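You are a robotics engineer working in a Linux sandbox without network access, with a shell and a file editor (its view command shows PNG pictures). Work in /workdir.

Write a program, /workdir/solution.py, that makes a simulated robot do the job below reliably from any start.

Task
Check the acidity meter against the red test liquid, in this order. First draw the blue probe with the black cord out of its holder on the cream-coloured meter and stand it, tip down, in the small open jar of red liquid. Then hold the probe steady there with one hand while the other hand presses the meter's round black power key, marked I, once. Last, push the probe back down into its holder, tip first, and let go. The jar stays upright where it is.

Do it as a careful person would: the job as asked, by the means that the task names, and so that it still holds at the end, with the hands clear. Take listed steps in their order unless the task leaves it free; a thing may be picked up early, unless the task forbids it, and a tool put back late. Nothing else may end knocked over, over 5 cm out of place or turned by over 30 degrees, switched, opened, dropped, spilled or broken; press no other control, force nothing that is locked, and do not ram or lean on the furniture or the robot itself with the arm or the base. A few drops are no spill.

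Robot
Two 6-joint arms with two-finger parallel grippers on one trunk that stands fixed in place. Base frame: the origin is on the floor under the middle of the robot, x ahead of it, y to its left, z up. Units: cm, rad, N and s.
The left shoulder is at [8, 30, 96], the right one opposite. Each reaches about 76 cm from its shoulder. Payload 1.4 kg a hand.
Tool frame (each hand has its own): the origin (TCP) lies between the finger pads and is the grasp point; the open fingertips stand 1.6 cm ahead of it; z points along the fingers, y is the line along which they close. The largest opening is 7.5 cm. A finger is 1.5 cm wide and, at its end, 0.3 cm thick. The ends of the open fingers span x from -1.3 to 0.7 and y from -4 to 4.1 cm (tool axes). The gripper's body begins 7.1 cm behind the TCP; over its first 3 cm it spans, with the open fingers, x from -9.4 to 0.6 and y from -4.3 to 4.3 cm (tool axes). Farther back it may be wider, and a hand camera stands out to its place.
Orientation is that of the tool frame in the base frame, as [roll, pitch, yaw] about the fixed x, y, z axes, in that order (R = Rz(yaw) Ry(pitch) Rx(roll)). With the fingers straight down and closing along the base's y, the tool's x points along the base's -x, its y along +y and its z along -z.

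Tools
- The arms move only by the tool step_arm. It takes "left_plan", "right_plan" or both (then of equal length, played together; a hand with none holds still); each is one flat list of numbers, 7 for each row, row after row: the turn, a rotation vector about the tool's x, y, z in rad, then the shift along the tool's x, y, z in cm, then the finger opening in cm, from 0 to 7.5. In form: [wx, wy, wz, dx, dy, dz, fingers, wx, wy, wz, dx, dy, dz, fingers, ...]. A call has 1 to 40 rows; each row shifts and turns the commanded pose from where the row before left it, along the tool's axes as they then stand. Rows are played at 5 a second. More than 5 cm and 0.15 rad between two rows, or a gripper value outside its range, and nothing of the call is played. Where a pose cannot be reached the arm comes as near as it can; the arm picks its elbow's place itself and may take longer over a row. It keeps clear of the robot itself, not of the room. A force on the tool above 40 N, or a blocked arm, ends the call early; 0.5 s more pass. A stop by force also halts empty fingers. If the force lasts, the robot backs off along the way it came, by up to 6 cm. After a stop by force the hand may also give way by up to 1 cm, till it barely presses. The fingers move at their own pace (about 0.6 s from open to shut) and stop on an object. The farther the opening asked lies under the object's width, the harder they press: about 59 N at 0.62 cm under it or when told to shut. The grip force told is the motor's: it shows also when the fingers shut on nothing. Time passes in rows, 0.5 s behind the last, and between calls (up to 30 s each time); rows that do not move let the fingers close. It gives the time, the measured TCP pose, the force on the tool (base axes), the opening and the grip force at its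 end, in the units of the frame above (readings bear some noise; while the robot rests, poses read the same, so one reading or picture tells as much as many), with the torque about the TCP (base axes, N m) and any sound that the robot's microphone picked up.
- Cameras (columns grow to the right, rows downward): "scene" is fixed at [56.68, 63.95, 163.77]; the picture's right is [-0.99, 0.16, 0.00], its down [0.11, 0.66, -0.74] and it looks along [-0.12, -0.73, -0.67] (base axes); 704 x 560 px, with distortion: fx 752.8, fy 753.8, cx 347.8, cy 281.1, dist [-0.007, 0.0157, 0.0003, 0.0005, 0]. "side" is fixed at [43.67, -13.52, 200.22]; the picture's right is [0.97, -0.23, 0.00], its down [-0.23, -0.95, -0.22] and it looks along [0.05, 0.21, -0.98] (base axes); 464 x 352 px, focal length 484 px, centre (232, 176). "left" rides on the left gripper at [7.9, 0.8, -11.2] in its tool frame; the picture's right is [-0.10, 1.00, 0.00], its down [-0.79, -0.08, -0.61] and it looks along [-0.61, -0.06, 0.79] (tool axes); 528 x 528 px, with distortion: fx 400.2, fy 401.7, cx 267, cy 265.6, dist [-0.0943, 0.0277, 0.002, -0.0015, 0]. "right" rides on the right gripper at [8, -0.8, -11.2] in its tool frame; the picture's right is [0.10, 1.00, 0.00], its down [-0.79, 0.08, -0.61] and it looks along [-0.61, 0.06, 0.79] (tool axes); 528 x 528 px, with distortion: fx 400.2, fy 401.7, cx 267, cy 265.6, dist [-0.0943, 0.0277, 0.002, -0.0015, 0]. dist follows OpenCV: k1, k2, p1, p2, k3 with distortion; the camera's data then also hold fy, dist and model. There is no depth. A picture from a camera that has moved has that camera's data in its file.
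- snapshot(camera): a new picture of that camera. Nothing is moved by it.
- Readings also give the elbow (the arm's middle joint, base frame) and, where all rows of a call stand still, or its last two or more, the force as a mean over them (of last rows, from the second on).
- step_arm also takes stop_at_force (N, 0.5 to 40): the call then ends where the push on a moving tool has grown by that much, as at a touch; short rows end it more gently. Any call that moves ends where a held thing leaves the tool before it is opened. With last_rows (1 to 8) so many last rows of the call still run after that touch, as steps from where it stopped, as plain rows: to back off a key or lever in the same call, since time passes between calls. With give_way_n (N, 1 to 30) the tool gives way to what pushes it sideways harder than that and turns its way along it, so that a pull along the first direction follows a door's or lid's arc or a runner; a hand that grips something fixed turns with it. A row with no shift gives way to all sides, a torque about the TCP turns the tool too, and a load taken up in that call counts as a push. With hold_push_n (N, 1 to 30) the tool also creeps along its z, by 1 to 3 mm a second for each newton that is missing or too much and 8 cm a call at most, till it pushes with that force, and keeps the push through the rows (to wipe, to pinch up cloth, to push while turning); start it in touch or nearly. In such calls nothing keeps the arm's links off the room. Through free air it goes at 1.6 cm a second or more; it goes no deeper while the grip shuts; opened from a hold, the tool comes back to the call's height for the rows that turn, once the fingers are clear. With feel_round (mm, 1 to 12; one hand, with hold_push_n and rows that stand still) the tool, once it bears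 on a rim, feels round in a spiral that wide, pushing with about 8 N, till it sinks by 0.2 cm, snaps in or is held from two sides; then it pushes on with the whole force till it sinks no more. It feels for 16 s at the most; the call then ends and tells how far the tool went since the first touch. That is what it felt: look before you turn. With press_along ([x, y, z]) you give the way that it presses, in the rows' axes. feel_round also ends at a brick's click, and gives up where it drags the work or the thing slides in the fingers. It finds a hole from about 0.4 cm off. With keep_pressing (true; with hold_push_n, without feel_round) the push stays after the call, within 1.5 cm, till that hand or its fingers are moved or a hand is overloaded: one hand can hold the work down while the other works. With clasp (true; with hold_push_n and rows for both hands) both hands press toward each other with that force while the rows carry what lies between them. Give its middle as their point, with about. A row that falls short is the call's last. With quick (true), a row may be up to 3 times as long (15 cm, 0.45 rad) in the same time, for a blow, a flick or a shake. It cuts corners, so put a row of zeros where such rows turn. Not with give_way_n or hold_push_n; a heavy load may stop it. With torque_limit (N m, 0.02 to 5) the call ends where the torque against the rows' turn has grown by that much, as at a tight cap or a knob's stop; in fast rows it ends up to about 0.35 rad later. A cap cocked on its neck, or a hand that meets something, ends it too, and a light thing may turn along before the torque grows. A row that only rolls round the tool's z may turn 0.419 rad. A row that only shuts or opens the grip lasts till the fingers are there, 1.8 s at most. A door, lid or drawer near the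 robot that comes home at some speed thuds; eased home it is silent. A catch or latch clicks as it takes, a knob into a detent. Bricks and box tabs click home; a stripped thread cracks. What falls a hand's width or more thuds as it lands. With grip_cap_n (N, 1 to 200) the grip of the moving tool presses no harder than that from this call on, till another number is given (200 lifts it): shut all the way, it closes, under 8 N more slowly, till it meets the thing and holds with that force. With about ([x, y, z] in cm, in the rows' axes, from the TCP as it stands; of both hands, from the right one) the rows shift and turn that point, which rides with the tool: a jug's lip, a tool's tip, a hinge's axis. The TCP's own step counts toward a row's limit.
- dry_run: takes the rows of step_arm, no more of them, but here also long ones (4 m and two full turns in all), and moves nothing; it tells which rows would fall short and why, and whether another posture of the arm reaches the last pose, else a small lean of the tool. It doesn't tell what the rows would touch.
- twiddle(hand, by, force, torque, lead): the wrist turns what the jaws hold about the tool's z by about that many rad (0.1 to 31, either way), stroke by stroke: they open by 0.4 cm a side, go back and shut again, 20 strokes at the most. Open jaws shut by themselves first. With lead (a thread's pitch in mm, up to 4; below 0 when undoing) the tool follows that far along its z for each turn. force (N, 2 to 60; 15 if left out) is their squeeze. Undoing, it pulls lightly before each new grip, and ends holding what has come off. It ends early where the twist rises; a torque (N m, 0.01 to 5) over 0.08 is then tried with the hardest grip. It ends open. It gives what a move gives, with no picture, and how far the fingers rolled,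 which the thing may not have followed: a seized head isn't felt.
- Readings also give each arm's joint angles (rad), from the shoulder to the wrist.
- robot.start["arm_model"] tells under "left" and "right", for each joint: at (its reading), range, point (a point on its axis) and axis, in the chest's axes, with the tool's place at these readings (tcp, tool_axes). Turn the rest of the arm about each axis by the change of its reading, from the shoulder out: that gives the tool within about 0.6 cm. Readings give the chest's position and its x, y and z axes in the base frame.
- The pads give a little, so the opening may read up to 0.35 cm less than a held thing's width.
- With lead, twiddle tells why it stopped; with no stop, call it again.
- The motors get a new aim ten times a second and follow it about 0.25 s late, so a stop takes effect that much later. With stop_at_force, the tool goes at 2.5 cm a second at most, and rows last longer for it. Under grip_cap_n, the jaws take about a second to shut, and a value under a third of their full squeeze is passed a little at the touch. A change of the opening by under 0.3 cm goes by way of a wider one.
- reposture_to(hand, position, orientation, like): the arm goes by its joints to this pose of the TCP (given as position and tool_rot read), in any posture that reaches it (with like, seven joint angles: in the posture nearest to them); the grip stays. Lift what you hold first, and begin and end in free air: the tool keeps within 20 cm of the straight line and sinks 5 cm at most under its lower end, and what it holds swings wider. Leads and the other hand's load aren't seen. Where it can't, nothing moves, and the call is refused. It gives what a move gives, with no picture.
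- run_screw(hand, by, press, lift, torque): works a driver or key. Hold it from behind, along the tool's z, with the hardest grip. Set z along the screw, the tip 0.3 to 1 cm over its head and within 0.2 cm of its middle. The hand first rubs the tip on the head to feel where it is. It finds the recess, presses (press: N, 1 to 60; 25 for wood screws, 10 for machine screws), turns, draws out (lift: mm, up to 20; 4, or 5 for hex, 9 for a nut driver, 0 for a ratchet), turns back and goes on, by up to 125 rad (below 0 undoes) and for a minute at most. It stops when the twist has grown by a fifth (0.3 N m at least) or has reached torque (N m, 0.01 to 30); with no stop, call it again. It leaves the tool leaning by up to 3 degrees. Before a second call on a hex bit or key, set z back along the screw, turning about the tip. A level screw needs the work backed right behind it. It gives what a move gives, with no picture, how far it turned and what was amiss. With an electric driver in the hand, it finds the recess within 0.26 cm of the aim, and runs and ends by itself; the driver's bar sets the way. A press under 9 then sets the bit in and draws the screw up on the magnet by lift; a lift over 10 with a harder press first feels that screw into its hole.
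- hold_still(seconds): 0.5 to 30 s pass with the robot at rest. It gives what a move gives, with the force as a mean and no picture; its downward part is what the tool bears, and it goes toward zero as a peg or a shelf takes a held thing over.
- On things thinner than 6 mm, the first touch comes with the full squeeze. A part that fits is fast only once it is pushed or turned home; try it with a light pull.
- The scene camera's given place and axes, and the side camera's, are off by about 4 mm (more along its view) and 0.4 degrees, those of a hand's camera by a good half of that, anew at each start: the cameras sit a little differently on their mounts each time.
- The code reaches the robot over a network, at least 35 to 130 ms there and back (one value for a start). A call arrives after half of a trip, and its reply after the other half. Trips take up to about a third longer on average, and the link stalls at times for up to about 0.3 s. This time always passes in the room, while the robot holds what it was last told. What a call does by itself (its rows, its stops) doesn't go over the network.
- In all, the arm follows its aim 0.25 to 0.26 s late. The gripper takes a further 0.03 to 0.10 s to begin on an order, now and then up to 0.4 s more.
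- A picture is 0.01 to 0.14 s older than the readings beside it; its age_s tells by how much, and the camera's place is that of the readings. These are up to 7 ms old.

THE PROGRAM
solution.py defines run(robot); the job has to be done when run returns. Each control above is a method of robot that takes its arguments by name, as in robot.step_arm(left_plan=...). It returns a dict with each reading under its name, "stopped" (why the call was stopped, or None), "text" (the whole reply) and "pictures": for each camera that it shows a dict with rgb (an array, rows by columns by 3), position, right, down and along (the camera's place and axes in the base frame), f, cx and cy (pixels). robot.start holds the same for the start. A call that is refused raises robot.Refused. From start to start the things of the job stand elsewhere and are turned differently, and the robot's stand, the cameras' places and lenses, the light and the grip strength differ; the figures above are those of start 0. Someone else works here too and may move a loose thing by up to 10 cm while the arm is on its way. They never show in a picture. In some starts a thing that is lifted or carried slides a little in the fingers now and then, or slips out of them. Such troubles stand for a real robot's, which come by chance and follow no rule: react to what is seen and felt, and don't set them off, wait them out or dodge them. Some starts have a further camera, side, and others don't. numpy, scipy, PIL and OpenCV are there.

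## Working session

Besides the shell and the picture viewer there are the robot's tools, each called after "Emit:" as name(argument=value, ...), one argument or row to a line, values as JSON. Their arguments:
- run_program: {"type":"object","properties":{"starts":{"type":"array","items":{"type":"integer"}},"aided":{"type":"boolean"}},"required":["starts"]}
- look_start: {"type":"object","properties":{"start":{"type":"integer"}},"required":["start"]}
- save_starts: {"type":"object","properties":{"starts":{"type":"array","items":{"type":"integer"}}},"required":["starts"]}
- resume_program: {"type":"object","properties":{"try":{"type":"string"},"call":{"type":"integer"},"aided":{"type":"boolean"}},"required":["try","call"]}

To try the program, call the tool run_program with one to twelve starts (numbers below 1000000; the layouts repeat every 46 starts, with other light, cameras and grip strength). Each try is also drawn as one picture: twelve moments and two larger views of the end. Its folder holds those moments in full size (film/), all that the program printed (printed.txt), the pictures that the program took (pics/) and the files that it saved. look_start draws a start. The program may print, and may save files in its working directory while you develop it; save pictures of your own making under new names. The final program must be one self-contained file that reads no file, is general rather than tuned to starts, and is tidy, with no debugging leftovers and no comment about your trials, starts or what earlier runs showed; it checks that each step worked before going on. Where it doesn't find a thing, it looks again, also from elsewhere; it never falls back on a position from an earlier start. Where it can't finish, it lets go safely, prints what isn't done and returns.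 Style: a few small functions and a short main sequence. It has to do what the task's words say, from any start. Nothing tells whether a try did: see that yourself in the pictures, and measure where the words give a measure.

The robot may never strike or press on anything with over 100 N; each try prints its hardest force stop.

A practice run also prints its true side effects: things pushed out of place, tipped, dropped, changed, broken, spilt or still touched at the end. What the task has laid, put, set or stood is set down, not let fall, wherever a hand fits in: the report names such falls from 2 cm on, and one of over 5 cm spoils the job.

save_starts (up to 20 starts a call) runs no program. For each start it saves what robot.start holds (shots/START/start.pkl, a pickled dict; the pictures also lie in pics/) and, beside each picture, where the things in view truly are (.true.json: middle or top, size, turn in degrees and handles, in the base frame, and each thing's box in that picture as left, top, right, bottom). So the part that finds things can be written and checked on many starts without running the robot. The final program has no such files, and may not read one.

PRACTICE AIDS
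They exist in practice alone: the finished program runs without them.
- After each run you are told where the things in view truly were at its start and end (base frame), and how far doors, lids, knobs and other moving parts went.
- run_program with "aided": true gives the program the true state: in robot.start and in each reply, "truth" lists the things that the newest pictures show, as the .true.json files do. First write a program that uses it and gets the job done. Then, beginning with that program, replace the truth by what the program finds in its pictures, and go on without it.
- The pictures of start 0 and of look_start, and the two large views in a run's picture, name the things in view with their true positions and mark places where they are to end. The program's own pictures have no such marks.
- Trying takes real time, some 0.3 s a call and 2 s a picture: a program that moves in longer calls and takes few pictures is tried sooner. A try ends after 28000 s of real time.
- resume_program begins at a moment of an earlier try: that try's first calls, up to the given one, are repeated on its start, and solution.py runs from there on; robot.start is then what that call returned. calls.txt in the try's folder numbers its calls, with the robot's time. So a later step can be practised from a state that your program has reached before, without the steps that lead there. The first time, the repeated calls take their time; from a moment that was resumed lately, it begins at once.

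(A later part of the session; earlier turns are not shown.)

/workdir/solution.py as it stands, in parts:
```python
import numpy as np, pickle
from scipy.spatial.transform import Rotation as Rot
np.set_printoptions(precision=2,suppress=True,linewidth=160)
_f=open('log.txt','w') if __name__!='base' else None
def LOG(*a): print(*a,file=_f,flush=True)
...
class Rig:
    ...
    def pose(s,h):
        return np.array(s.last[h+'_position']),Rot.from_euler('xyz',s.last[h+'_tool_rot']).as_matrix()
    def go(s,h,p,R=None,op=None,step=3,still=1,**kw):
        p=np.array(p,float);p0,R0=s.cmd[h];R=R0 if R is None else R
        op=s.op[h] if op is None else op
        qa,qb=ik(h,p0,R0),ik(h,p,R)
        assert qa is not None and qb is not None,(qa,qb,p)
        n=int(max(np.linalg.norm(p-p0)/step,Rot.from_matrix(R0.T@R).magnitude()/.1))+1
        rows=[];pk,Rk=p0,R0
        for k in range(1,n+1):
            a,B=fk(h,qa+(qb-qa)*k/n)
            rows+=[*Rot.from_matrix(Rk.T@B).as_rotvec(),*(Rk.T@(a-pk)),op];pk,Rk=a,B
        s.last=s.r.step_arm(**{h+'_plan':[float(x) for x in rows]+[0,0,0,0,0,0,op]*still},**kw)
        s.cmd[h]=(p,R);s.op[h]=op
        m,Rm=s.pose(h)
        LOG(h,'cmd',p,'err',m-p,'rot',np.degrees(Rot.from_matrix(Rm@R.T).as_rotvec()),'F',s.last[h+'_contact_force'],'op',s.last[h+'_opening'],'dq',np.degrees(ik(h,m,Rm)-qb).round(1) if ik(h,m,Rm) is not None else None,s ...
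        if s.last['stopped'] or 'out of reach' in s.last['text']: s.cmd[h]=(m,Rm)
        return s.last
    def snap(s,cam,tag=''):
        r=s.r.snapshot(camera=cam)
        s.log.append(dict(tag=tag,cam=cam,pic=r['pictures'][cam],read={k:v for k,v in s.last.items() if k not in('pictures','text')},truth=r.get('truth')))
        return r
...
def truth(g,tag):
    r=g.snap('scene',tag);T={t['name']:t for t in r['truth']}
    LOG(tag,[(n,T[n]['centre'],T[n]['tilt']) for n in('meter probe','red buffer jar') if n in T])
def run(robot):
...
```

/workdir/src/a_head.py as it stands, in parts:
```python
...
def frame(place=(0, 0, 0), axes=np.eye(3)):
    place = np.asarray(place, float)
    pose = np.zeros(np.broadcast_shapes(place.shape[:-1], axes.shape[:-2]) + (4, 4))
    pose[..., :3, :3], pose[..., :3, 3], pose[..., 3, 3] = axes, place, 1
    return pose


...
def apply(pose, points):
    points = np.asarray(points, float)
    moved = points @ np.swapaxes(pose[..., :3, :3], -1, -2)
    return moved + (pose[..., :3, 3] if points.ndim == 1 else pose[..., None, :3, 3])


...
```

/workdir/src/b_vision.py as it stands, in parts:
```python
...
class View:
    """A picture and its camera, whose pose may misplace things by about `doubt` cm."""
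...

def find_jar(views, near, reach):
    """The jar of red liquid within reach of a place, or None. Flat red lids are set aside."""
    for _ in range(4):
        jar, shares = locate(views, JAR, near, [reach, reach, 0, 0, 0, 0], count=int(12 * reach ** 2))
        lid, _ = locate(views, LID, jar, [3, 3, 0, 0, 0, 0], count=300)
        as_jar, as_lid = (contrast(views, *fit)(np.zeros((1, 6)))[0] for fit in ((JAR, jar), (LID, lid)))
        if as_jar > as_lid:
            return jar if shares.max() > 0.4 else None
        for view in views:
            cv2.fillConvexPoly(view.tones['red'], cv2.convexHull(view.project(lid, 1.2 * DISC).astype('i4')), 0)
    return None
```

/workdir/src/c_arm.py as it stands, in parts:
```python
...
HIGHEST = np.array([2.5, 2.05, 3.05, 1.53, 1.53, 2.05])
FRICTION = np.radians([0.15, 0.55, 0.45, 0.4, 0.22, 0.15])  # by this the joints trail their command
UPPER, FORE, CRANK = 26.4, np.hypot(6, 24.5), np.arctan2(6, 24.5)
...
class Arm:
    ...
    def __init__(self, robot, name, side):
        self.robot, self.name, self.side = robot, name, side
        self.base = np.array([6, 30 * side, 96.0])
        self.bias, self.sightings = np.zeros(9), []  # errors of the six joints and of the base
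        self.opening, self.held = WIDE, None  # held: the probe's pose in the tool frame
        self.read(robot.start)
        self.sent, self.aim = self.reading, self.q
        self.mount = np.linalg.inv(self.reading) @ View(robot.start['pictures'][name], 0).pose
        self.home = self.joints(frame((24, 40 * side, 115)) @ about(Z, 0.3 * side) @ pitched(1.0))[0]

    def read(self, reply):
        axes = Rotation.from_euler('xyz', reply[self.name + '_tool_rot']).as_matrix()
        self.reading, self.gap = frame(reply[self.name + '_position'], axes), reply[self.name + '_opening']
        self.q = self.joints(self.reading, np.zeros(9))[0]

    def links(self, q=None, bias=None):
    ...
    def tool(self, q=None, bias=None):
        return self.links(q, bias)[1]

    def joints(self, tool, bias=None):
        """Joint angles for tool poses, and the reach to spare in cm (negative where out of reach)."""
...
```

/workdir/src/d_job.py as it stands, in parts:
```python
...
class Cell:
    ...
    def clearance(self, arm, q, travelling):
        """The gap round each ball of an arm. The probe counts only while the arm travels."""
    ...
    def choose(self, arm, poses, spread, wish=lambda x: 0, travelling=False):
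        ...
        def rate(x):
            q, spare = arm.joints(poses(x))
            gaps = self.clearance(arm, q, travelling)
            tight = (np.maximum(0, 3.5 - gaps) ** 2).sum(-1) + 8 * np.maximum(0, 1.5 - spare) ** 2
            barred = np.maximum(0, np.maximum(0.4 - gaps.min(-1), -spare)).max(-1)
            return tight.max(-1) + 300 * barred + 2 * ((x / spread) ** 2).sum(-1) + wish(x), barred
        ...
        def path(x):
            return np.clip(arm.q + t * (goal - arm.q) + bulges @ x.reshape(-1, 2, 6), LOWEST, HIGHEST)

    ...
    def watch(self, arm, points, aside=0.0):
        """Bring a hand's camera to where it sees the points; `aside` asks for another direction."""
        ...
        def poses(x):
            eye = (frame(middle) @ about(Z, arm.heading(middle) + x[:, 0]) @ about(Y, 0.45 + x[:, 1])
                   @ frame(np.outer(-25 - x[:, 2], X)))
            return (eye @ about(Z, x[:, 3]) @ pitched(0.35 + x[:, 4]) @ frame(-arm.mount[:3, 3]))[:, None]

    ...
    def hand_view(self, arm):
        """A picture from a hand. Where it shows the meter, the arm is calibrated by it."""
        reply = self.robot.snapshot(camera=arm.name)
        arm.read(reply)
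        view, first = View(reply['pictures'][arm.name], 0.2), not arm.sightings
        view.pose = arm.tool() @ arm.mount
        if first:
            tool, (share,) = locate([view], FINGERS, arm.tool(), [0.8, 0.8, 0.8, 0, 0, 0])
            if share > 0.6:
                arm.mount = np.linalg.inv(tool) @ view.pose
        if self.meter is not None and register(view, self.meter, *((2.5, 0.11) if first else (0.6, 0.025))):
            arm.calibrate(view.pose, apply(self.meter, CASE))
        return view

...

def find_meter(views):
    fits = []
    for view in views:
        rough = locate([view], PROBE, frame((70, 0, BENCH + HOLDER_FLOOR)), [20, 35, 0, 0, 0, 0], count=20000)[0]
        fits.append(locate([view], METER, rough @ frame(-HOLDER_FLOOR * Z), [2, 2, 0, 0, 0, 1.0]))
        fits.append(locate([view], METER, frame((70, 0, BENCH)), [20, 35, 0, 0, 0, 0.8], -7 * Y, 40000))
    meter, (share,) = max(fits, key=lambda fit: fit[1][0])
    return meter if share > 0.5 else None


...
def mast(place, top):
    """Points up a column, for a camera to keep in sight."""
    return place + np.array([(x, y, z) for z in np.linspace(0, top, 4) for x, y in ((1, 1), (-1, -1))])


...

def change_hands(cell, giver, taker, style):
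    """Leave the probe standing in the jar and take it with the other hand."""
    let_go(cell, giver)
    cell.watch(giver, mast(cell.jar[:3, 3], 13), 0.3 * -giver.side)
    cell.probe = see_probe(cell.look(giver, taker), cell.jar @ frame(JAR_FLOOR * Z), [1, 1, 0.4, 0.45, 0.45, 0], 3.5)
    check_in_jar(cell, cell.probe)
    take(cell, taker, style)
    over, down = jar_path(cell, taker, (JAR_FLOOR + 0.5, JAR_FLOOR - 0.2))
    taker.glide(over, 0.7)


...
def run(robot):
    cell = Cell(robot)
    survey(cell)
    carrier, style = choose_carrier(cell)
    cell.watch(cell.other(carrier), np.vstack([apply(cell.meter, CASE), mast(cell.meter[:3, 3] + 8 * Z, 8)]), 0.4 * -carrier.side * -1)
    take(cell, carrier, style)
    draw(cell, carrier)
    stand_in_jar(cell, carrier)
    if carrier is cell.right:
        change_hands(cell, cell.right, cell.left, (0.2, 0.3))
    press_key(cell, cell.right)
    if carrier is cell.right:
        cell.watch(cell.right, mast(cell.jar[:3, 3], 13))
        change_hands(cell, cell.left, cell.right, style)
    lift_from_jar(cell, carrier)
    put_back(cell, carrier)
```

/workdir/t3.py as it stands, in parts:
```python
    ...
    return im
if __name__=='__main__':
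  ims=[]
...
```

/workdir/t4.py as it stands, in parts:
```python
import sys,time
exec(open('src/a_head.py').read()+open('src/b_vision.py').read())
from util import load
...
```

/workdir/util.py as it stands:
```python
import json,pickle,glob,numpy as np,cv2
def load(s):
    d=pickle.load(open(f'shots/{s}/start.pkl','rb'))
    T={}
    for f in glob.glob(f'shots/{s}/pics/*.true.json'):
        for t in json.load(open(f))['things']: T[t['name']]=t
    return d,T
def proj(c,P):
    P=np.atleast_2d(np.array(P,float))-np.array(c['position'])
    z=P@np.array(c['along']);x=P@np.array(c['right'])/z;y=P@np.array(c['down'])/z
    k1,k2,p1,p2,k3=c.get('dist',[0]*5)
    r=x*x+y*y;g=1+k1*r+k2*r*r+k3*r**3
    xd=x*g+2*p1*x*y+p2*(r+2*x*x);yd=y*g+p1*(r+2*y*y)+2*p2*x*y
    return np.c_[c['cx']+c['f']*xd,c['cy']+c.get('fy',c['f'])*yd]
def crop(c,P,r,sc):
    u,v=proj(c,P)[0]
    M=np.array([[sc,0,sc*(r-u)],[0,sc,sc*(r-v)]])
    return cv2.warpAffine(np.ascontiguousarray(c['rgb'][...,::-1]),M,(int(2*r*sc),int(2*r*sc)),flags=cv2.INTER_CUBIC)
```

```bash
cd /workdir; cat > src/z_debug.py <<'E'

# ================================================================ practice logging
import pickle, time, traceback, functools
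np.set_printoptions(precision=2, suppress=True, linewidth=200)
_log = open('log.txt', 'w'); _S = dict(depth=0, truth={}, O=None, cell=None, t=0, n=0, fits=[])
def LOG(*a): print(f"{_S['n']:3d} {_S['t']:5.0f}", '  ' * _S['depth'], *a, file=_log, flush=True)
class Proxy:
    def __init__(s, r): s.r = r; s.start = r.start; s.note(r.start)
    def note(s, rep):
        _S['t'] = rep.get('time_s', _S['t'])
        for t in rep.get('truth') or []:
            _S['truth'][t['name']] = t
            if _S['O'] is None and t['name'] == 'meter probe': _S['O'] = np.array(t['centre']) * (1, 1, 0) + (0, 0, 90)
        for l in rep.get('text', '').split('\n'):
            if any(w in l.lower() for w in ('sound', 'click', 'thud', 'beep', 'reach', 'stop', 'left the', 'slip', 'clear of')): LOG('TEXT', l[:300])
    def __getattr__(s, k):
        def f(*a, **kw):
            _S['n'] += 1; rep = getattr(s.r, k)(*a, **kw); s.note(rep); return rep
        return f
def _rel(p): return p - _S['cell'].meter[:3, 3] if _S['cell'].meter is not None else p
def _true(n):
    t = _S['truth'].get(n)
    return '' if t is None or _S['O'] is None else f"TRUE {np.array(t['centre']) - _S['O']} tilt {t.get('tilt')}"
def _wrap(owner, name, after=None, show=True):
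    f = owner[name] if isinstance(owner, dict) else getattr(owner, name)
    @functools.wraps(f)
    def g(*a, **kw):
        if show: LOG(name, *[x.name for x in a if isinstance(x, Arm)])
        _S['depth'] += show
        try: r = f(*a, **kw)
        except Trouble as e:
            if not getattr(e, 'told', 0): LOG('TROUBLE', e); e.told = 1
            raise
        finally: _S['depth'] -= show
        if after: after(r, *a, **kw)
        return r
    owner.__setitem__(name, g) if isinstance(owner, dict) else setattr(owner, name, g)
def _located(r, views, shape, *a, **kw):
    if shape is PROBE and len(views) > 1: LOG('probe', _rel(apply(r[0], 7.5 * Z)), 'tip', _rel(r[0][:3, 3]), 'tilt', round(np.degrees(np.arccos(min(1, r[0][2, 2]))), 1), r[1], _true('meter probe'))
    if shape is FINGERS: LOG('fingers', r[1])
    _S['share'] = r[1]
    if shape is JAR: _S['jshare'] = r[1]
def _yp(t): return np.degrees(Rotation.from_matrix(t[:3, :3]).as_euler('ZYZ')).round() - (0, 90, 0)
def _cal(r, arm, cam, marks):
    LOG('calib', arm.name, _S['share'], 'before', _S['pre'], np.degrees(arm.bias[:6]).round(1), arm.bias[6:])
_c0 = Arm.calibrate
def _c1(arm, cam, marks):
    _S['pre'] = apply(arm.tool() @ arm.mount @ np.linalg.inv(cam), marks.mean(0)) - marks.mean(0); _c0(arm, cam, marks)
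Arm.calibrate = _c1
def _played(r, arm, path, *a, **kw):
    if len(path): LOG('  play', arm.name[0], len(path), _rel(arm.tool()[:3, 3]), _yp(arm.tool()), 'err', (arm.tool() - arm.tool(path[-1]))[:3, 3], 'lag', np.degrees(arm.aim - arm.q).round(1), 'gap', arm.gap)
    else: LOG('  gap', arm.name[0], arm.gap)
_G = globals()
for _n in ('survey choose_carrier take let_go draw stand_in_jar change_hands press_key lift_from_jar put_back see_held rescue pick_up stow').split():
    if _n in _G: _wrap(_G, _n)
_wrap(_G, 'locate', _located, False)
_wrap(_G, 'find_jar', lambda r, *a: LOG('jar', None if r is None else _rel(r[:3, 3])[:2], _S.get('jshare'), _true('red buffer jar')), False)
_wrap(Cell, '__init__', lambda r, c, *a: _S.update(cell=c), False)
_wrap(Cell, 'choose', lambda r, c, arm, *a, **k: LOG('  choose', arm.name[0], r[1], 'cost', round(r[2], 1), 'gap', c.clearance(arm, arm.joints(r[0])[0], False).min().round(1), 'spare', arm.joints(r[0])[1].min().round(1)), False)
_wrap(Cell, 'watch'); _wrap(Arm, 'calibrate', _cal, False); _wrap(Arm, 'play', _played, False)
_run = run
def run(robot):
    try: _run(Proxy(robot))
    except Exception as e:
        LOG(traceback.format_exc()); print('EXC', repr(e)[:200])
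E
cat > make.py <<'E'
import sys
parts=['a_head','b_vision','c_arm','d_job']+(['z_debug'] if 'dbg' in sys.argv else [])
open('solution.py','w').write(''.join(open(f'src/{p}.py').read() for p in parts).rstrip()+'\n')
E
cat > mock.py <<'E'
import sys,time,os
from util import load
src=''.join(open(f'src/{p}.py').read() for p in['a_head','b_vision','c_arm','d_job'])
dbg=open('src/z_debug.py').read()
os.makedirs('mock',exist_ok=True)
def one(s,jar=None):
    G={};exec(src,G);np=G['np'];frame=G['frame'];Rot=G['Rotation'];Z=G['Z']
    d,T=load(s);O=np.array(T['meter probe']['centre'])*[1,1,0]+[0,0,90];J=np.array(T['red buffer jar']['centre'])*[1,1,0]+[0,0,90]
    if jar is not None: J=J+jar
    class R:
        start=d
        def __init__(s): s.p={h:frame(d[h+'_position'],Rot.from_euler('xyz',d[h+'_tool_rot']).as_matrix()) for h in('left','right')};s.o={h:7.5 for h in s.p};s.t=0;s.n=0
        def rep(s):
            r=dict(stopped=None,text='',time_s=s.t,pictures=d['pictures'])
            for h,p in s.p.items(): r.update({h+'_position':p[:3,3],h+'_tool_rot':Rot.from_matrix(p[:3,:3]).as_euler('xyz'),h+'_opening':max(s.o[h],1.45),h+'_contact_force':0})
            return r
        def step_arm(s,**kw):
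            for h in s.p:
                for r in np.reshape(kw.get(h+'_plan',[]),(-1,7)):
                    assert np.linalg.norm(r[:3])<.15 and np.linalg.norm(r[3:6])<5,r
                    s.p[h]=s.p[h]@frame(r[3:6],Rot.from_rotvec(r[:3]).as_matrix());s.o[h]=r[6];s.t+=.2
            s.t+=.5;return s.rep()
        def snapshot(s,camera): s.n+=1;return s.rep()
    G['FRICTION']=G['FRICTION']*0
    class V: doubt=0
    def hv(c,arm): arm.sightings=[1];c.robot.snapshot(camera=arm.name);return V()
    def fv(c): c.robot.snapshot(camera='scene');c.robot.snapshot(camera='side');return [V(),V()]
    G['Cell'].hand_view=hv;G['Cell'].fixed_views=fv
    G['find_meter']=lambda v:frame(O);G['find_jar']=lambda *a:frame(J)
    def loc(views,shape,guess,spread,*a):
        if spread[3]>.4:
            w=O+[2,2,0]-J;w/=np.linalg.norm(w);guess=frame(J+[0,0,3.9])@G['turn'](np.cross(Z,w)*.35)@frame(-3.7*Z)
        return guess,np.ones(len(views))
    G['locate']=loc
    exec(dbg.replace("'log.txt'",f"'mock/{s}.txt'"),G)
    r=R();t=time.time();G['run'](r)
    L=open(f'mock/{s}.txt').read().split('\n');ch=[l for l in L if ' choose ' in l]
    print(s,O[:2],J[:2].round(1),'swap' if any('change_hands' in l for l in L) else '    ','t',round(r.t),'pics',r.n,'cpu',round(time.time()-t),'gap',min([float(l.split('gap')[1].split()[0]) for l in ch]+[9]),'cost',max([float(l.split('cost')[1].split()[0]) for l in ch]+[0]),[l.split('TROUBLE')[1] for l in L if 'TROUBLE' in l],flush=True)
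if __name__=='__main__':
    for s in sys.argv[1:]: one(int(s))
E
export OMP_NUM_THREADS=1 OPENBLAS_NUM_THREADS=1; python mock.py 0 3; cut -c1-150 mock/3.txt | head -150
```

```text
0 [68.5 -2.4] [52.9 13.9]      t 196 pics 47 cpu 10 gap 1.0 cost 17.5 []
3 [78.5 -2.4] [44.4  5.5] swap t 300 pics 63 cpu 10 gap 0.9 cost 23.0 [' the left arm has no room there']
  0     0  survey
  1     5      play l 22 [ 24.  40. 115.] [17. 57. -0.] err [-0.  0.  0.] lag [-0. -0.  0. -0. -0. -0.] gap 7.5
  2    11      play r 22 [ 24. -40. 115.] [-17.  57.   0.] err [-0.  0.  0.] lag [ 0. -0.  0. -0.  0.  0.] gap 7.5
  6    11    jar [-34.1   7.9] None 
  6    11    watch left
  6    11        choose l [-0.21 -0.3   6.75  0.06  0.01] cost 2.1 gap 3.5 spare 1.4
  7    18        play l 31 [-12.54   3.9   10.2 ] [-37.  29.   1.] err [-0.  0.  0.] lag [-0. -0.  0. -0. -0.  0.] gap 7.5
  8    18    watch left
  8    18        choose l [ 0.19 -0.35  4.97  0.04 -0.  ] cost 2.2 gap 4.5 spare 1.5
  9    21        play l 11 [-14.65  -2.81   9.34] [-15.  26.   0.] err [-0. -0.  0.] lag [-0. -0.  0. -0. -0.  0.] gap 7.5
 11    28      play l 34 [-54.5  42.4  25. ] [17. 57.  0.] err [ 0. -0.  0.] lag [ 0. -0.  0. -0.  0.  0.] gap 7.5
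 11    28    watch right
 11    28        choose r [-0.23 -0.22  3.25 -0.07  0.04] cost 1.0 gap 5.3 spare 1.8
 12    35        play r 30 [-13.02  -8.12  10.29] [-2. 35. -1.] err [-0. -0.  0.] lag [-0.  0. -0. -0. -0. -0.] gap 7.5
 13    35    watch right
 13    35        choose r [ 0.16 -0.12  7.75  0.13  0.06] cost 1.7 gap 3.5 spare 1.6
 14    39        play r 14 [-16.36 -12.41  12.94] [34. 43.  3.] err [-0. -0.  0.] lag [ 0.  0. -0.  0.  0. -0.] gap 7.5
 16    45      play r 25 [-54.5 -37.6  25. ] [-17.  57.   0.] err [-0.  0.  0.] lag [-0. -0.  0. -0. -0. -0.] gap 7.5
 16    45  choose_carrier
 16    45    TROUBLE the left arm has no room there
 16    45      choose r [-0.01 -1.   -0.26  0.6 ] cost 8.7 gap 2.0 spare 1.0
 16    45  watch left
 16    45      choose l [-0.27 -0.29  8.85  0.06  0.06] cost 2.7 gap 5.8 spare 1.6
 17    52      play l 28 [-14.05   8.89  13.23] [-38.  32.   1.] err [ 0. -0. -0.] lag [ 0. -0.  0. -0.  0.  0.] gap 7.5
 17    52  take right
 18    53      gap r 4.5
 18    53      choose r [-0.02] cost 17.1 gap 2.4 spare 0.1
 20    62      play r 39 [-6.48 -2.34 12.84] [20. -3.  0.] err [0. 0. 0.] lag [-0. -0.  0. -0. -0. -0.] gap 4.5
 24    62    jar [-34.1   7.9] None 
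 24    62    probe [0.   0.   8.45] tip [0.   0.   0.95] tilt 0.0 [1. 1. 1. 1.] 
 24    62      choose r [-0.02] cost 17.1 gap 2.4 spare 0.1
 25    67      play r 18 [-3.66 -1.32 13.02] [20. -3.  0.] err [0. 0. 0.] lag [-0. -0.  0. -0. -0. -0.] gap 4.5
 26    74      play r 32 [-0.85 -0.3  13.2 ] [20. -3.  0.] err [-0.  0.  0.] lag [-0. -0.  0. -0. -0. -0.] gap 4.5
 27    76      gap r 1.45
 27    76  draw right
 27    76      choose r [-0.  1.] cost 6.0 gap 2.0 spare 1.0
 28    84      play r 38 [-2.81 -1.05 21.03] [ 20. -13.   0.] err [-0.  0.  0.] lag [-0.  0. -0.  0. -0.  0.] gap 1.45
 28    84    see_held right
 32    84      jar [-34.1   7.9] None 
 32    84      probe [-1.27 -0.48 16.49] tip [-0.15 -0.06  9.09] tilt 9.2 [1. 1. 1. 1.] 
 32    84  stand_in_jar right
 33    91      play l 28 [-54.5  42.4  25. ] [17. 57. -0.] err [-0. -0. -0.] lag [-0.  0. -0. -0. -0. -0.] gap 7.5
 33    91      choose r [-0.26  0.02] cost 0.8 gap 3.0 spare 8.4
 35   101      play r 42 [-34.77   7.54  21.76] [28. -3.  0.] err [-0.  0.  0.] lag [-0.  0.  0. -0. -0. -0.] gap 1.45
 35   101    watch left
 35   101        choose l [-0.21 -0.08  4.87  0.06  0.03] cost 0.6 gap 3.7 spare 11.9
 36   106        play l 20 [-44.06  17.97  16.44] [-40.  43.   2.] err [-0. -0. -0.] lag [ 0.  0. -0.  0.  0.  0.] gap 7.5
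 36   106    see_held right
 40   106      jar [-34.1   7.9] None 
 40   106      probe [-34.04   7.93  17.  ] tip [-34.15   7.87   9.5 ] tilt 0.9 [1. 1. 1. 1.] 
 40   106      choose r [-0.26  0.01] cost 0.8 gap 3.0 spare 8.4
 41   109      play r 12 [-34.79   7.53  17.26] [28. -3.  0.] err [-0.  0.  0.] lag [-0.  0.  0. -0. -0. -0.] gap 1.45
 42   114      play r 19 [-34.79   7.53  12.36] [28. -3.  0.] err [-0.  0.  0.] lag [-0.  0. -0. -0. -0. -0.] gap 1.45
 42   114    see_held right
 46   114      jar [-34.1   7.9] None 
 46   114      probe [-34.05   7.93   7.6 ] tip [-34.14   7.88   0.1 ] tilt 0.8 [1. 1. 1. 1.] 
 46   114  change_hands right left
 46   114    let_go right
 47   115        gap r 4.5
 48   120        play r 21 [-41.84   3.77  11.99] [28. -3.  0.] err [-0.  0.  0.] lag [-0.  0.  0. -0. -0. -0.] gap 4.5
 48   120    watch right
 49   122        gap r 7.5
 49   122        choose r [ 0.27  0.   -0.56  0.02  0.05] cost 0.2 gap 5.3 spare 9.8
 50   130        play r 35 [-39.6    1.06  13.94] [60. 49.  1.] err [-0.  0.  0.] lag [-0.  0.  0. -0. -0. -0.] gap 7.5
 54   130    jar [-34.1   7.9] None 
 54   130    probe [-32.81   7.69   7.47] tip [-35.35   8.1    0.42] tilt 20.1 [1. 1. 1. 1.] 
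 54   130    take left
 55   132        gap l 4.5
 55   132        choose l [-0.37] cost 0.3 gap 3.4 spare 12.4
 56   135        play l 13 [-34.09  12.34  14.65] [-59.  25. -16.] err [-0. -0. -0.] lag [ 0.  0. -0.  0.  0.  0.] gap 4.5
 60   135      jar [-34.1   7.9] None 
 60   135      probe [-32.81   7.69   7.47] tip [-35.35   8.1    0.42] tilt 20.1 [1. 1. 1. 1.] 
 60   135        choose l [-0.37] cost 0.3 gap 3.4 spare 12.4
 61   138        play l 8 [-32.71  10.    13.38] [-59.  25. -16.] err [-0. -0. -0.] lag [ 0.  0. -0.  0.  0.  0.] gap 4.5
 62   140        play l 8 [-31.33   7.66  12.11] [-59.  25. -16.] err [-0. -0. -0.] lag [ 0.  0. -0.  0.  0.  0.] gap 4.5
 63   142        gap l 1.45
 63   142      choose l [-0.53 -0.03] cost 1.2 gap 3.0 spare 11.4
 65   155      play l 57 [-34.36   8.4   13.25] [-63.  10.   0.] err [-0. -0. -0.] lag [ 0. -0. -0.  0.  0.  0.] gap 1.45
 65   155  press_key right
 65   155    watch right
 65   155        choose r [-0.09 -0.17  4.72 -0.05  0.07] cost 0.8 gap 3.8 spare 1.8
 66   160        play r 22 [-13.96  -9.94  11.  ] [ 7. 40. -1.] err [-0.  0.  0.] lag [-0.  0.  0. -0. -0. -0.] gap 7.5
 68   162      gap r 1.45
 68   162      choose r [ 0.11 -0.3  -0.49] cost 23.0 gap 0.9 spare 1.3
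 69   165      play r 13 [-7.11 -5.35  9.46] [ 25.  26. -28.] err [-0.  0.  0.] lag [-0.  0.  0. -0. -0. -0.] gap 1.45
 71   167      play r 6 [-6.01 -5.35  6.67] [ 25.  26. -28.] err [-0.  0.  0.] lag [-0.  0. -0. -0. -0. -0.] gap 1.45
 72   168      play r 1 [-5.64 -5.35  5.74] [ 25.  26. -28.] err [-0.  0.  0.] lag [-0.  0. -0.  0. -0. -0.] gap 1.45
 72   168    press 1 [ 0.05 -0.05  1.01] 0 ['']
 73   169      play r 1 [-5.45 -5.35  5.28] [ 25.  26. -28.] err [-0.  0.  0.] lag [-0.  0. -0.  0. -0. -0.] gap 1.45
 73   169    press 0.5 [ 0.05 -0.05  0.51] 0 ['']
 74   171      play r 1 [-5.27 -5.35  4.81] [ 25.  26. -28.] err [-0.  0.  0.] lag [-0.  0. -0.  0. -0. -0.] gap 1.45
 74   171    press 0 [ 0.05 -0.05  0.01] 0 ['']
 77   171    jar [-34.1   7.9] None 
 78   172      play r 1 [-5.12 -5.35  4.44] [ 25.  26. -28.] err [-0.  0.  0.] lag [-0.  0. -0.  0. -0. -0.] gap 1.45
 78   172    press -0.4 [ 0.05 -0.05 -0.39] 0 ['']
 79   173      play r 1 [-4.98 -5.35  4.07] [ 25.  26. -28.] err [-0.  0.  0.] lag [-0.  0. -0.  0. -0. -0.] gap 1.45
 79   173    press -0.8 [ 0.05 -0.05 -0.79] 0 ['']
 80   174      play r 1 [-4.83 -5.35  3.69] [ 25.  26. -28.] err [-0.  0.  0.] lag [-0.  0. -0.  0. -0. -0.] gap 1.45
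 80   174    press -1.2 [ 0.05 -0.05 -1.19] 0 ['']
 81   175      play r 1 [-4.68 -5.35  3.32] [ 25.  26. -28.] err [-0.  0.  0.] lag [-0.  0. -0.  0. -0. -0.] gap 1.45
 81   175    press -1.6 [ 0.05 -0.05 -1.59] 0 ['']
 82   176      play r 1 [-4.54 -5.35  2.95] [ 25.  26. -28.] err [-0.  0.  0.] lag [-0.  0. -0.  0. -0. -0.] gap 1.45
 82   176    press -2 [ 0.05 -0.05 -1.99] 0 ['']
 83   177      play r 1 [-4.39 -5.35  2.58] [ 25.  26. -28.] err [-0.  0.  0.] lag [-0.  0. -0.  0. -0. -0.] gap 1.45
 83   177    press -2.4 [ 0.05 -0.05 -2.39] 0 ['']
 86   177    jar [-34.1   7.9] None 
 87   181      play r 13 [-7.11 -5.35  9.46] [ 25.  26. -28.] err [-0. -0.  0.] lag [ 0.  0.  0. -0.  0.  0.] gap 1.45
 87   181    watch right
 88   182        gap r 7.5
 88   182        choose r [-0.14 -0.2   3.53 -0.05  0.07] cost 0.9 gap 4.0 spare 1.5
 89   186        play r 13 [-13.07  -9.24  10.25] [ 4. 38. -1.] err [-0. -0.  0.] lag [ 0.  0. -0.  0.  0.  0.] gap 7.5
 92   186    jar [-34.1   7.9] None 
 92   186  watch right
 92   186      choose r [ 0.16 -0.    1.    0.02  0.03] cost 6.1 gap 4.3 spare 11.1
 93   191      play r 22 [-41.21   0.68  14.87] [54. 48.  1.] err [-0. -0.  0.] lag [-0.  0. -0. -0. -0. -0.] gap 7.5
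 93   191  change_hands left right
 93   191    let_go left
 94   193        gap l 4.5
 95   198        play l 21 [-37.94  15.43  14.6 ] [-63.  10.   0.] err [-0. -0. -0.] lag [ 0.  0. -0.  0.  0.  0.] gap 4.5
 95   198    watch left
 96   200        gap l 7.5
 96   200        choose l [-0.33 -0.04  2.58  0.02  0.02] cost 0.4 gap 3.4 spare 11.4
 97   205        play l 20 [-41.71  16.69  15.26] [-50.  45.   1.] err [ 0. -0.  0.] lag [ 0. -0. -0.  0.  0.  0.] gap 7.5
101   205    jar [-34.1   7.9] None 
101   205    probe [-32.81   7.69   7.47] tip [-35.35   8.1    0.42] tilt 20.1 [1. 1. 1. 1.] 
101   205    take right
102   206        gap r 4.5
102   206        choose r [-0.01] cost 0.0 gap 3.4 spare 11.5
103   212        play r 23 [-36.08   2.67  13.02] [44.  9. 16.] err [-0.  0.  0.] lag [-0.  0. -0. -0. -0. -0.] gap 4.5
107   212      jar [-34.1   7.9] None 
107   212      probe [-32.81   7.69   7.47] tip [-35.35   8.1    0.42] tilt 20.1 [1. 1. 1. 1.] 
107   212        choose r [-0.01] cost 0.0 gap 3.4 spare 11.5
108   214        play r 9 [-33.95   4.73  12.57] [44.  9. 16.] err [-0.  0.  0.] lag [-0.  0.  0. -0. -0. -0.] gap 4.5
109   217        play r 9 [-31.83   6.8   12.11] [44.  9. 16.] err [-0.  0.  0.] lag [-0.  0. -0. -0. -0. -0.] gap 4.5
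110   219        gap r 1.45
110   219      choose r [-0.21  0.02] cost 0.5 gap 3.1 spare 8.6
112   232      play r 57 [-34.72   7.54  13.16] [30. -2.  0.] err [-0.  0.  0.] lag [-0.  0. -0. -0. -0. -0.] gap 1.45
112   232  lift_from_jar right
113   237      play r 23 [-34.72   7.54  22.26] [30. -2.  0.] err [-0.  0. -0.] lag [-0.  0. -0.  0. -0. -0.] gap 1.45
113   237  put_back right
114   242      play l 20 [-54.5  42.4  25. ] [17. 57.  0.] err [-0. -0. -0.] lag [ 0.  0. -0. -0.  0.  0.] gap 7.5
114   242      choose r [0. 1.] cost 6.0 gap 2.0 spare 1.0
116   252      play r 42 [-2.8  -1.07 21.53] [ 21. -13.  -0.] err [-0.  0. -0.] lag [-0.  0. -0.  0. -0. -0.] gap 1.45
116   252    watch left
116   252        choose l [-0.13 -0.29  9.01  0.11  0.06] cost 2.4 gap 3.7 spare 2.7
117   258        play l 28 [-15.45   7.41  13.4 ] [-27.  33.   1.] err [ 0. -0.  0.] lag [ 0. -0.  0. -0.  0.  0.] gap 7.5
117   258    see_held right
121   258      jar [-34.1   7.9] None 
121   258      probe [-1.27 -0.48 16.99] tip [-0.15 -0.06  9.59] tilt 9.2 [1. 1. 1. 1.] 
121   258      choose r [0. 1.] cost 6.0 gap 2.0 spare 1.0
```

```bash
cd /workdir; python - <<'E'
s=open('src/d_job.py').read()
s=s.replace("tight = (np.maximum(0, 3.5 - gaps) ** 2)","tight = (np.maximum(0, 3.5 + 1.5 * travelling - gaps) ** 2)")
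s=s.replace("np.outer(-25 - x[:, 2], X)","np.outer(-28 - x[:, 2], X)")
s=s.replace("    cell.watch(giver, mast(cell.jar[:3, 3], 13), 0.3 * -giver.side)\n","")
s=s.replace(", 0.4 * -carrier.side * -1)",", 0.4 * carrier.side)")
open('src/d_job.py','w').write(s)
E
export OMP_NUM_THREADS=1 OPENBLAS_NUM_THREADS=1; python mock.py $(seq 0 2 45) > o0 2>&1 & python mock.py $(seq 1 2 45) > o1 2>&1; wait; cat o0 o1 | sort -n | cut -c1-170; python make.py dbg
```

```text
0 [68.5 -2.4] [52.9 13.9]      t 193 pics 47 cpu 11 gap 1.0 cost 17.5 []
EXC Trouble('the left arm has no room there')
1 [68.5  7.6] [48.7 22.3]      t 193 pics 47 cpu 11 gap 1.0 cost 17.6 []
2 [ 68.5 -12.4] [ 46.8 -10.6]      t 187 pics 47 cpu 5 gap 1.0 cost 17.4 []
3 [78.5 -2.4] [44.4  5.5] swap t 289 pics 63 cpu 8 gap 0.9 cost 22.9 [' the left arm has no room there']
4 [73.5 -7.4] [60.6 -1.9] swap t 277 pics 63 cpu 9 gap 0.5 cost 35.7 []
5 [78.5 -2.4] [45.4 -2. ] swap t 289 pics 63 cpu 9 gap 0.9 cost 23.0 [' the left arm has no room there']
6 [ 68.5 -12.4] [49.9  8.8]      t 194 pics 47 cpu 6 gap 1.0 cost 17.4 []
7 [78.5 -2.4] [49.3  6.2] swap t 282 pics 63 cpu 8 gap 0.9 cost 22.9 [' the left arm has no room there']
8 [73.5  2.6] [43.5  1.9]      t 201 pics 47 cpu 11 gap 1.0 cost 18.1 []
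9 [73.5 -7.4] [57.5  2.2]      t 49 pics 8 cpu 1 gap 1.9 cost 7.5 [' the left arm has no room there']
10 [68.5 -7.4] [49.8 -0.2]      t 194 pics 47 cpu 6 gap 1.0 cost 17.4 []
11 [73.5 -7.4] [60.1 -2.9] swap t 277 pics 63 cpu 9 gap 0.6 cost 27.1 []
12 [68.5 -2.4] [48.4  2.9]      t 195 pics 47 cpu 11 gap 1.0 cost 17.5 []
13 [68.5  7.6] [37.4 21.4]      t 198 pics 47 cpu 10 gap 1.0 cost 17.6 []
14 [68.5 -2.4] [53.9 -5.7]      t 184 pics 47 cpu 11 gap 1.0 cost 24.1 []
15 [ 68.5 -12.4] [ 40.  -13.8]      t 189 pics 47 cpu 6 gap 1.0 cost 17.4 []
16 [73.5 -7.4] [42.7 -8.9]      t 200 pics 47 cpu 7 gap 1.0 cost 17.4 []
17 [73.5 -2.4] [54.4  3.5]      t 195 pics 47 cpu 10 gap 0.4 cost 17.4 []
18 [ 68.5 -12.4] [ 45.6 -16.8]      t 190 pics 47 cpu 7 gap 1.0 cost 17.8 []
19 [68.5  7.6] [54.7 15.1]      t 195 pics 47 cpu 10 gap 1.0 cost 17.6 []
20 [68.5 -2.4] [43.9 -3.7]      t 190 pics 47 cpu 9 gap 1.0 cost 17.5 []
21 [68.5 -2.4] [54.   6.4]      t 189 pics 47 cpu 11 gap 1.0 cost 17.5 []
22 [73.5 -2.4] [44.3  5.5]      t 201 pics 47 cpu 7 gap 1.0 cost 17.4 []
23 [73.5 -7.4] [44.2  5.1]      t 206 pics 47 cpu 7 gap 1.0 cost 17.4 []
24 [68.5  7.6] [38.7 14.9]      t 198 pics 47 cpu 10 gap 1.0 cost 17.6 []
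25 [73.5 -7.4] [ 51.3 -11.5]      t 192 pics 47 cpu 7 gap 1.0 cost 17.7 []
26 [73.5 -2.4] [57.1 15.3]      t 195 pics 47 cpu 9 gap 1.0 cost 17.4 []
27 [78.5 -2.4] [44.6 12.9] swap t 283 pics 63 cpu 8 gap 0.9 cost 22.9 [' the left arm has no room there']
28 [68.5  7.6] [45.   0.3]      t 190 pics 47 cpu 12 gap 1.0 cost 17.9 []
29 [73.5 -7.4] [40.7 -6.4]      t 203 pics 47 cpu 6 gap 1.0 cost 17.4 []
30 [ 68.5 -12.4] [49.5  4.2]      t 191 pics 47 cpu 6 gap 1.0 cost 17.4 []
31 [ 68.5 -12.4] [55.5  4.3]      t 190 pics 47 cpu 6 gap 1.0 cost 17.4 []
32 [68.5  7.6] [43.9 11. ]      t 195 pics 47 cpu 12 gap 1.0 cost 17.6 []
33 [68.5  2.6] [55.8 15.3]      t 189 pics 47 cpu 10 gap 1.0 cost 17.5 []
34 [68.5 -2.4] [54.3 -5.7]      t 183 pics 47 cpu 11 gap 1.0 cost 25.3 []
35 [73.5 -7.4] [58.6 -7.8]      t 195 pics 47 cpu 8 gap 1.0 cost 20.5 []
36 [68.5 -2.4] [42.8 10.4]      t 195 pics 47 cpu 10 gap 1.0 cost 17.5 []
37 [68.5 -2.4] [45.7  3.1]      t 190 pics 47 cpu 11 gap 1.0 cost 17.5 []
38 [68.5  7.6] [48.   7.1]      t 191 pics 47 cpu 10 gap 1.0 cost 17.6 []
39 [68.5 -2.4] [47.3  3. ]      t 194 pics 47 cpu 11 gap 1.0 cost 17.5 []
40 [73.5 -7.4] [40.1 -6.5]      t 205 pics 47 cpu 6 gap 1.0 cost 17.4 []
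41 [ 68.5 -22.4] [ 50.  -10.7] swap t 263 pics 63 cpu 8 gap 1.0 cost 17.3 [' the left arm has no room there']
42 [73.5 -7.4] [58.9  7.3]      t 196 pics 47 cpu 6 gap 1.0 cost 17.4 []
43 [ 68.5 -12.4] [54.2  4.8]      t 190 pics 47 cpu 7 gap 1.0 cost 17.4 []
44 [68.5  7.6] [47.8  7.3]      t 191 pics 47 cpu 10 gap 1.0 cost 17.6 []
45 [73.5 -7.4] [50.5  4.4]      t 204 pics 47 cpu 7 gap 1.0 cost 18.3 []
```

Emit:
run_program(
  starts=[0,4],
  aided=true,
)

```text
start 0: the program ran to its end; ended at 16 s after 8 calls; force stops 0; side effects: none; picture: runs/009_start0/film.png
truly, at the start (base frame, cm): meter probe middle [68.5, -2.4, 98.5], turned -90.0 degrees; red buffer jar middle [52.9, 13.9, 93.7], turned -135.0 degrees; meter power key middle [64.5, -7.5, 93.4], slid to -0.0 (shut 0.0, open 0.2); probe holder top [68.5, -2.4, 90.9], turned -90.0 degrees; tube clamp lever middle [37.4, -58.5, 101.0], turned to -0.0 degrees (shut 0.0, open 70.0); yellow screw cap middle [47.0, 40.0, 97.1], turned -90.0 degrees; red screw cap middle [42.0, 19.0, 90.7], turned -90.0 degrees; tube connector middle [34.7, -57.9, 90.7], turned -52.0 degrees; yellow buffer jar middle [47.0, 40.0, 93.7], turned -90.0 degrees; white screw cap middle [45.0, 50.0, 97.1], turned -90.0 degrees; sample jar middle [45.0, 50.0, 93.7], turned -90.0 degrees; peristaltic pump middle [46.4, -62.0, 98.2], turned -73.0 degrees; feed tube middle [32.4, -72.0, 94.7]; green test lead middle [53.6, -46.7, 109.5]; thumb nut middle [59.5, 30.0, 93.3], turned -90.0 degrees; flow cell middle [40.1, -69.7, 114.3], turned -90.0 degrees
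truly, at the end (base frame, cm): meter probe middle [68.5, -2.4, 98.5], turned -90.0 degrees; red buffer jar middle [52.9, 13.9, 93.7], turned -135.0 degrees; meter power key middle [64.5, -7.5, 93.4], slid to -0.0 (shut 0.0, open 0.2); probe holder top [68.5, -2.4, 90.9], turned -90.0 degrees; calibration key middle [64.5, -12.5, 93.4], slid to -0.0 (shut 0.0, open 0.2); acidity meter middle [68.5, -8.0, 94.0], turned -90.0 degrees; parts tray middle [72.0, 12.5, 91.1], turned -86.0 degrees; stir bar middle [72.0, 13.5, 90.8], turned -30.0 degrees; thumb nut middle [59.5, 22.0, 93.3], turned -90.0 degrees; dial middle [80.0, 5.5, 94.8], turned to 0.0 degrees (shut 0.0, open 355.0); thumb nut middle [67.5, 22.0, 93.3], turned -90.0 degrees; supply power switch middle [59.8, -23.8, 93.5], turned to -12.0 degrees (shut -12.0, open 12.0); red screw cap middle [42.0, 19.0, 90.7], turned -90.0 degrees; kitchen timer middle [80.0, 5.5, 91.7], turned -90.0 degrees; tube clamp lever middle [37.4, -58.5, 101.0], turned to -0.0 degrees (shut 0.0, open 70.0); stained titanium electrode middle [61.6, 26.0, 92.2], turned -90.0 degrees
truly, parts that move: meter power key slides from 0 (shut) to 2 (open) mm: -0 at the start, -0 to -0 on the way, -0 at the end; tube clamp lever turns from 0 (shut) to 70 (open) degrees: -0 at the start, -0 to -0 on the way, -0 at the end; current knob turns from 0 (shut) to 270 (open) degrees: 0 at the start, 0 to 0 on the way, 0 at the end; calibration key slides from 0 (shut) to 2 (open) mm: -0 at the start, -0 to -0 on the way, -0 at the end; dial turns from 0 (shut) to 355 (open) degrees: 0 at the start, 0 to 0 on the way, 0 at the end; supply power switch turns from -12 (shut) to 12 (open) degrees: -12 at the start, -12 to -12 on the way, -12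 at the end
EXC KeyError('left_tool_rot')

start 4: the program ran to its end; ended at 20 s after 8 calls; force stops 0; side effects: none; picture: runs/009_start4/film.png
truly, at the start (base frame, cm): meter probe middle [73.5, -7.4, 98.5], turned -90.0 degrees; red buffer jar middle [60.6, -1.9, 93.7], turned 102.0 degrees; meter power key middle [69.5, -12.5, 93.4], slid to -0.0 (shut 0.0, open 0.2); probe holder top [73.5, -7.4, 90.9], turned -90.0 degrees; yellow buffer jar middle [52.0, 35.0, 93.7], turned -90.0 degrees; red screw cap middle [47.0, 14.0, 90.7], turned -90.0 degrees; yellow screw cap middle [52.0, 35.0, 97.1], turned -90.0 degrees; sample jar middle [50.0, 45.0, 93.7], turned -90.0 degrees; thumb nut middle [64.5, 25.0, 93.3], turned -90.0 degrees; supply power switch middle [64.8, -28.8, 93.5], turned to -12.0 degrees (shut -12.0, open 12.0); current knob middle [64.1, -38.0, 93.6], turned to 0.0 degrees (shut 0.0, open 270.0); thumb nut middle [64.5, 17.0, 93.3], turned -90.0 degrees; tube clamp lever middle [42.4, -63.5, 101.0], turned to -0.0 degrees (shut 0.0, open 70.0); bench scale tare button middle [66.1, 42.6, 91.9], slid to -0.0 (shut 0.0, open 0.2); stained titanium electrode middle [66.6, 21.0, 92.2], turned -90.0 degrees; salt-crusted titanium electrode middle [67.7, 33.8, 90.0], turned -98.0 degrees
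truly, at the end (base frame, cm): meter probe middle [73.5, -7.4, 98.5], turned -90.0 degrees; red buffer jar middle [60.6, -1.9, 93.7], turned 102.0 degrees; meter power key middle [69.5, -12.5, 93.4], slid to -0.0 (shut 0.0, open 0.2); probe holder top [73.5, -7.4, 90.9], turned -90.0 degrees; thumb nut middle [64.5, 17.0, 93.3], turned -90.0 degrees; red screw cap middle [47.0, 14.0, 90.7], turned -90.0 degrees; calibration key middle [69.5, -17.5, 93.4], slid to -0.0 (shut 0.0, open 0.2); parts tray middle [77.0, 7.5, 91.1], turned -86.0 degrees; stir bar middle [77.0, 8.5, 90.8], turned -30.0 degrees; thumb nut middle [72.5, 17.0, 93.3], turned -90.0 degrees; acidity meter middle [73.5, -13.0, 94.0], turned -90.0 degrees; stained titanium electrode middle [66.6, 21.0, 92.2], turned -90.0 degrees; cell window frame middle [68.5, 21.0, 92.4], turned -90.0 degrees; spare cell block middle [68.5, 21.0, 91.9], turned -90.0 degrees; thumb nut middle [64.5, 25.0, 93.3], turned -90.0 degrees; dial middle [85.0, 0.5, 94.8], turned to 0.0 degrees (shut 0.0, open 355.0)
truly, parts that move: meter power key slides from 0 (shut) to 2 (open) mm: -0 at the start, -0 to -0 on the way, -0 at the end; supply power switch turns from -12 (shut) to 12 (open) degrees: -12 at the start, -12 to -12 on the way, -12 at the end; current knob turns from 0 (shut) to 270 (open) degrees: 0 at the start, 0 to 0 on the way, 0 at the end; tube clamp lever turns from 0 (shut) to 70 (open) degrees: -0 at the start, -0 to -0 on the way, -0 at the end; bench scale tare button slides from 0 (shut) to 2 (open) mm: -0 at the start, -0 to -0 on the way, -0 at the end; calibration key slides from 0 (shut) to 2 (open) mm: -0 at the start, -0 to -0 on the way, -0 at the end; dial turns from 0 (shut) to 355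 (open) degrees: 0 at the start, 0 to 0 on the way, 0 at the end
EXC KeyError('left_tool_rot')
```

```bash
cd /workdir; cat runs/009_start0/pics/*_left.json | tail -c 700; echo; cut -c1-200 runs/009_start0/log.txt | head; python - <<'E'
s=open('src/c_arm.py').read()
s=s.replace('''        self.mount = np.linalg.inv(self.reading) @ View(robot.start['pictures'][name], 0).pose
''','''        self.mount = self.given_mount = np.linalg.inv(self.reading) @ View(robot.start['pictures'][name], 0).pose
''')
s=s.replace('''        self.reading, self.gap = frame(reply[self.name + '_position'], axes), reply[self.name + '_opening']
        self.q = self.joints(self.reading, np.zeros(9))[0]
''','''        self.gap = reply[self.name + '_opening']
        self.note(frame(reply[self.name + '_position'], axes))

    def note(self, reading):
        self.reading, self.q = reading, self.joints(reading, np.zeros(9))[0]
''')
open('src/c_arm.py','w').write(s)
s=open('src/d_job.py').read()
s=s.replace('''        reply = self.robot.snapshot(camera=arm.name)
        arm.read(reply)
        view, first = View(reply['pictures'][arm.name], 0.2), not arm.sightings
''','''        view, first = View(self.robot.snapshot(camera=arm.name)['pictures'][arm.name], 0.2), not arm.sightings
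        arm.note(view.pose @ np.linalg.inv(arm.given_mount))
''')
open('src/d_job.py','w').write(s)
E
python make.py dbg; cut -c1-150 mock/9.txt | tail -32 | head -14
```

```text
{"position": [22.69, 30.88, 114.56], "right": [0.0966, 0.9953, 0.0071], "down": [0.7851, -0.0805, 0.6142], "along": [0.6119, -0.0538, -0.7891], "f": 400.2, "cx": 267.0, "cy": 265.6, "fy": 401.7, "dist": [-0.0943, 0.0277, 0.002, -0.0015, 0], "model": "radial", "age_s": 0.113}{"position": [47.81, 10.57, 104.4], "right": [0.781, 0.6218, 0.0578], "down": [-0.0157, -0.073, 0.9972], "along": [0.6243, -0.7797, -0.0473], "f": 400.2, "cx": 267.0, "cy": 265.6, "fy": 401.7, "dist": [-0.0943, 0.0277, 0.002, -0.0015, 0], "model": "radial", "age_s": 0.117}
  0     0  survey
  1     3      play l 12 [ 24.02  40.02 115.26] [17. 57.  0.] err [0.02 0.02 0.26] lag [ 0.  -0.4 -0.1 -0.3  0.1  0.2] gap 7.5
  2     6      play r 10 [ 23.91 -39.96 115.25] [-17.  56.  -0.] err [-0.09  0.04  0.25] lag [ 0.3 -0.  -0.4 -0.2 -0.   0.3] gap 7.5
  6     6    jar [-15.55  16.31] [0.75 0.92] TRUE [-15.6  16.3   3.7] tilt 0
  6     6    watch left
  6     6        choose l [-0.21 -0.13  4.3  -0.06  0.04] cost 0.7 gap 6.1 spare 2.1
  7    15        play l 28 [-12.27   3.21  13.15] [-49.  40.  -1.] err [ 0.07 -0.11  0.34] lag [-0.1  0.6 -0.1 -0.3  0.  -0.1] gap 7.5
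  8    15  Traceback (most recent call last):
  File "solution.py", line 836, in run
    try: _run(Proxy(robot))
  6    10        choose l [-0.24 -0.21  7.08 -0.03 -0.02] cost 1.7 gap 4.9 spare 2.6
  7    17        play l 29 [-13.95   6.57  12.71] [-49.  32.  -0.] err [-0.  0. -0.] lag [-0. -0. -0.  0. -0. -0.] gap 7.5
  8    17    watch left
  8    17        choose l [ 0.16 -0.21  6.18 -0.04  0.02] cost 1.5 gap 5.6 spare 1.9
  9    20        play l 11 [-17.58  -0.8   12.04] [-27.  35.  -1.] err [-0.  0. -0.] lag [-0.  0. -0.  0. -0.  0.] gap 7.5
 11    27      play l 32 [-49.5  47.4  25. ] [17. 57.  0.] err [ 0.  0. -0.] lag [-0. -0. -0.  0.  0. -0.] gap 7.5
 11    27    watch right
 11    27        choose r [-0.26 -0.08  1.66 -0.03  0.08] cost 0.4 gap 7.1 spare 2.1
 12    34        play r 27 [-13.41  -6.58  12.12] [-5. 46. -1.] err [ 0. -0.  0.] lag [ 0. -0.  0. -0.  0.  0.] gap 7.5
 13    34    watch right
 13    34        choose r [ 0.23  0.03  8.47 -0.03  0.04] cost 1.2 gap 5.4 spare 1.7
 14    37        play r 13 [-16.57 -15.59  17.38] [23. 50. -1.] err [ 0. -0.  0.] lag [ 0. -0.  0. -0.  0.  0.] gap 7.5
 16    42      play r 21 [-49.5 -32.6  25. ] [-17.  57.   0.] err [ 0. -0.  0.] lag [ 0. -0.  0. -0.  0.  0.] gap 7.5
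 16    42  choose_carrier
```

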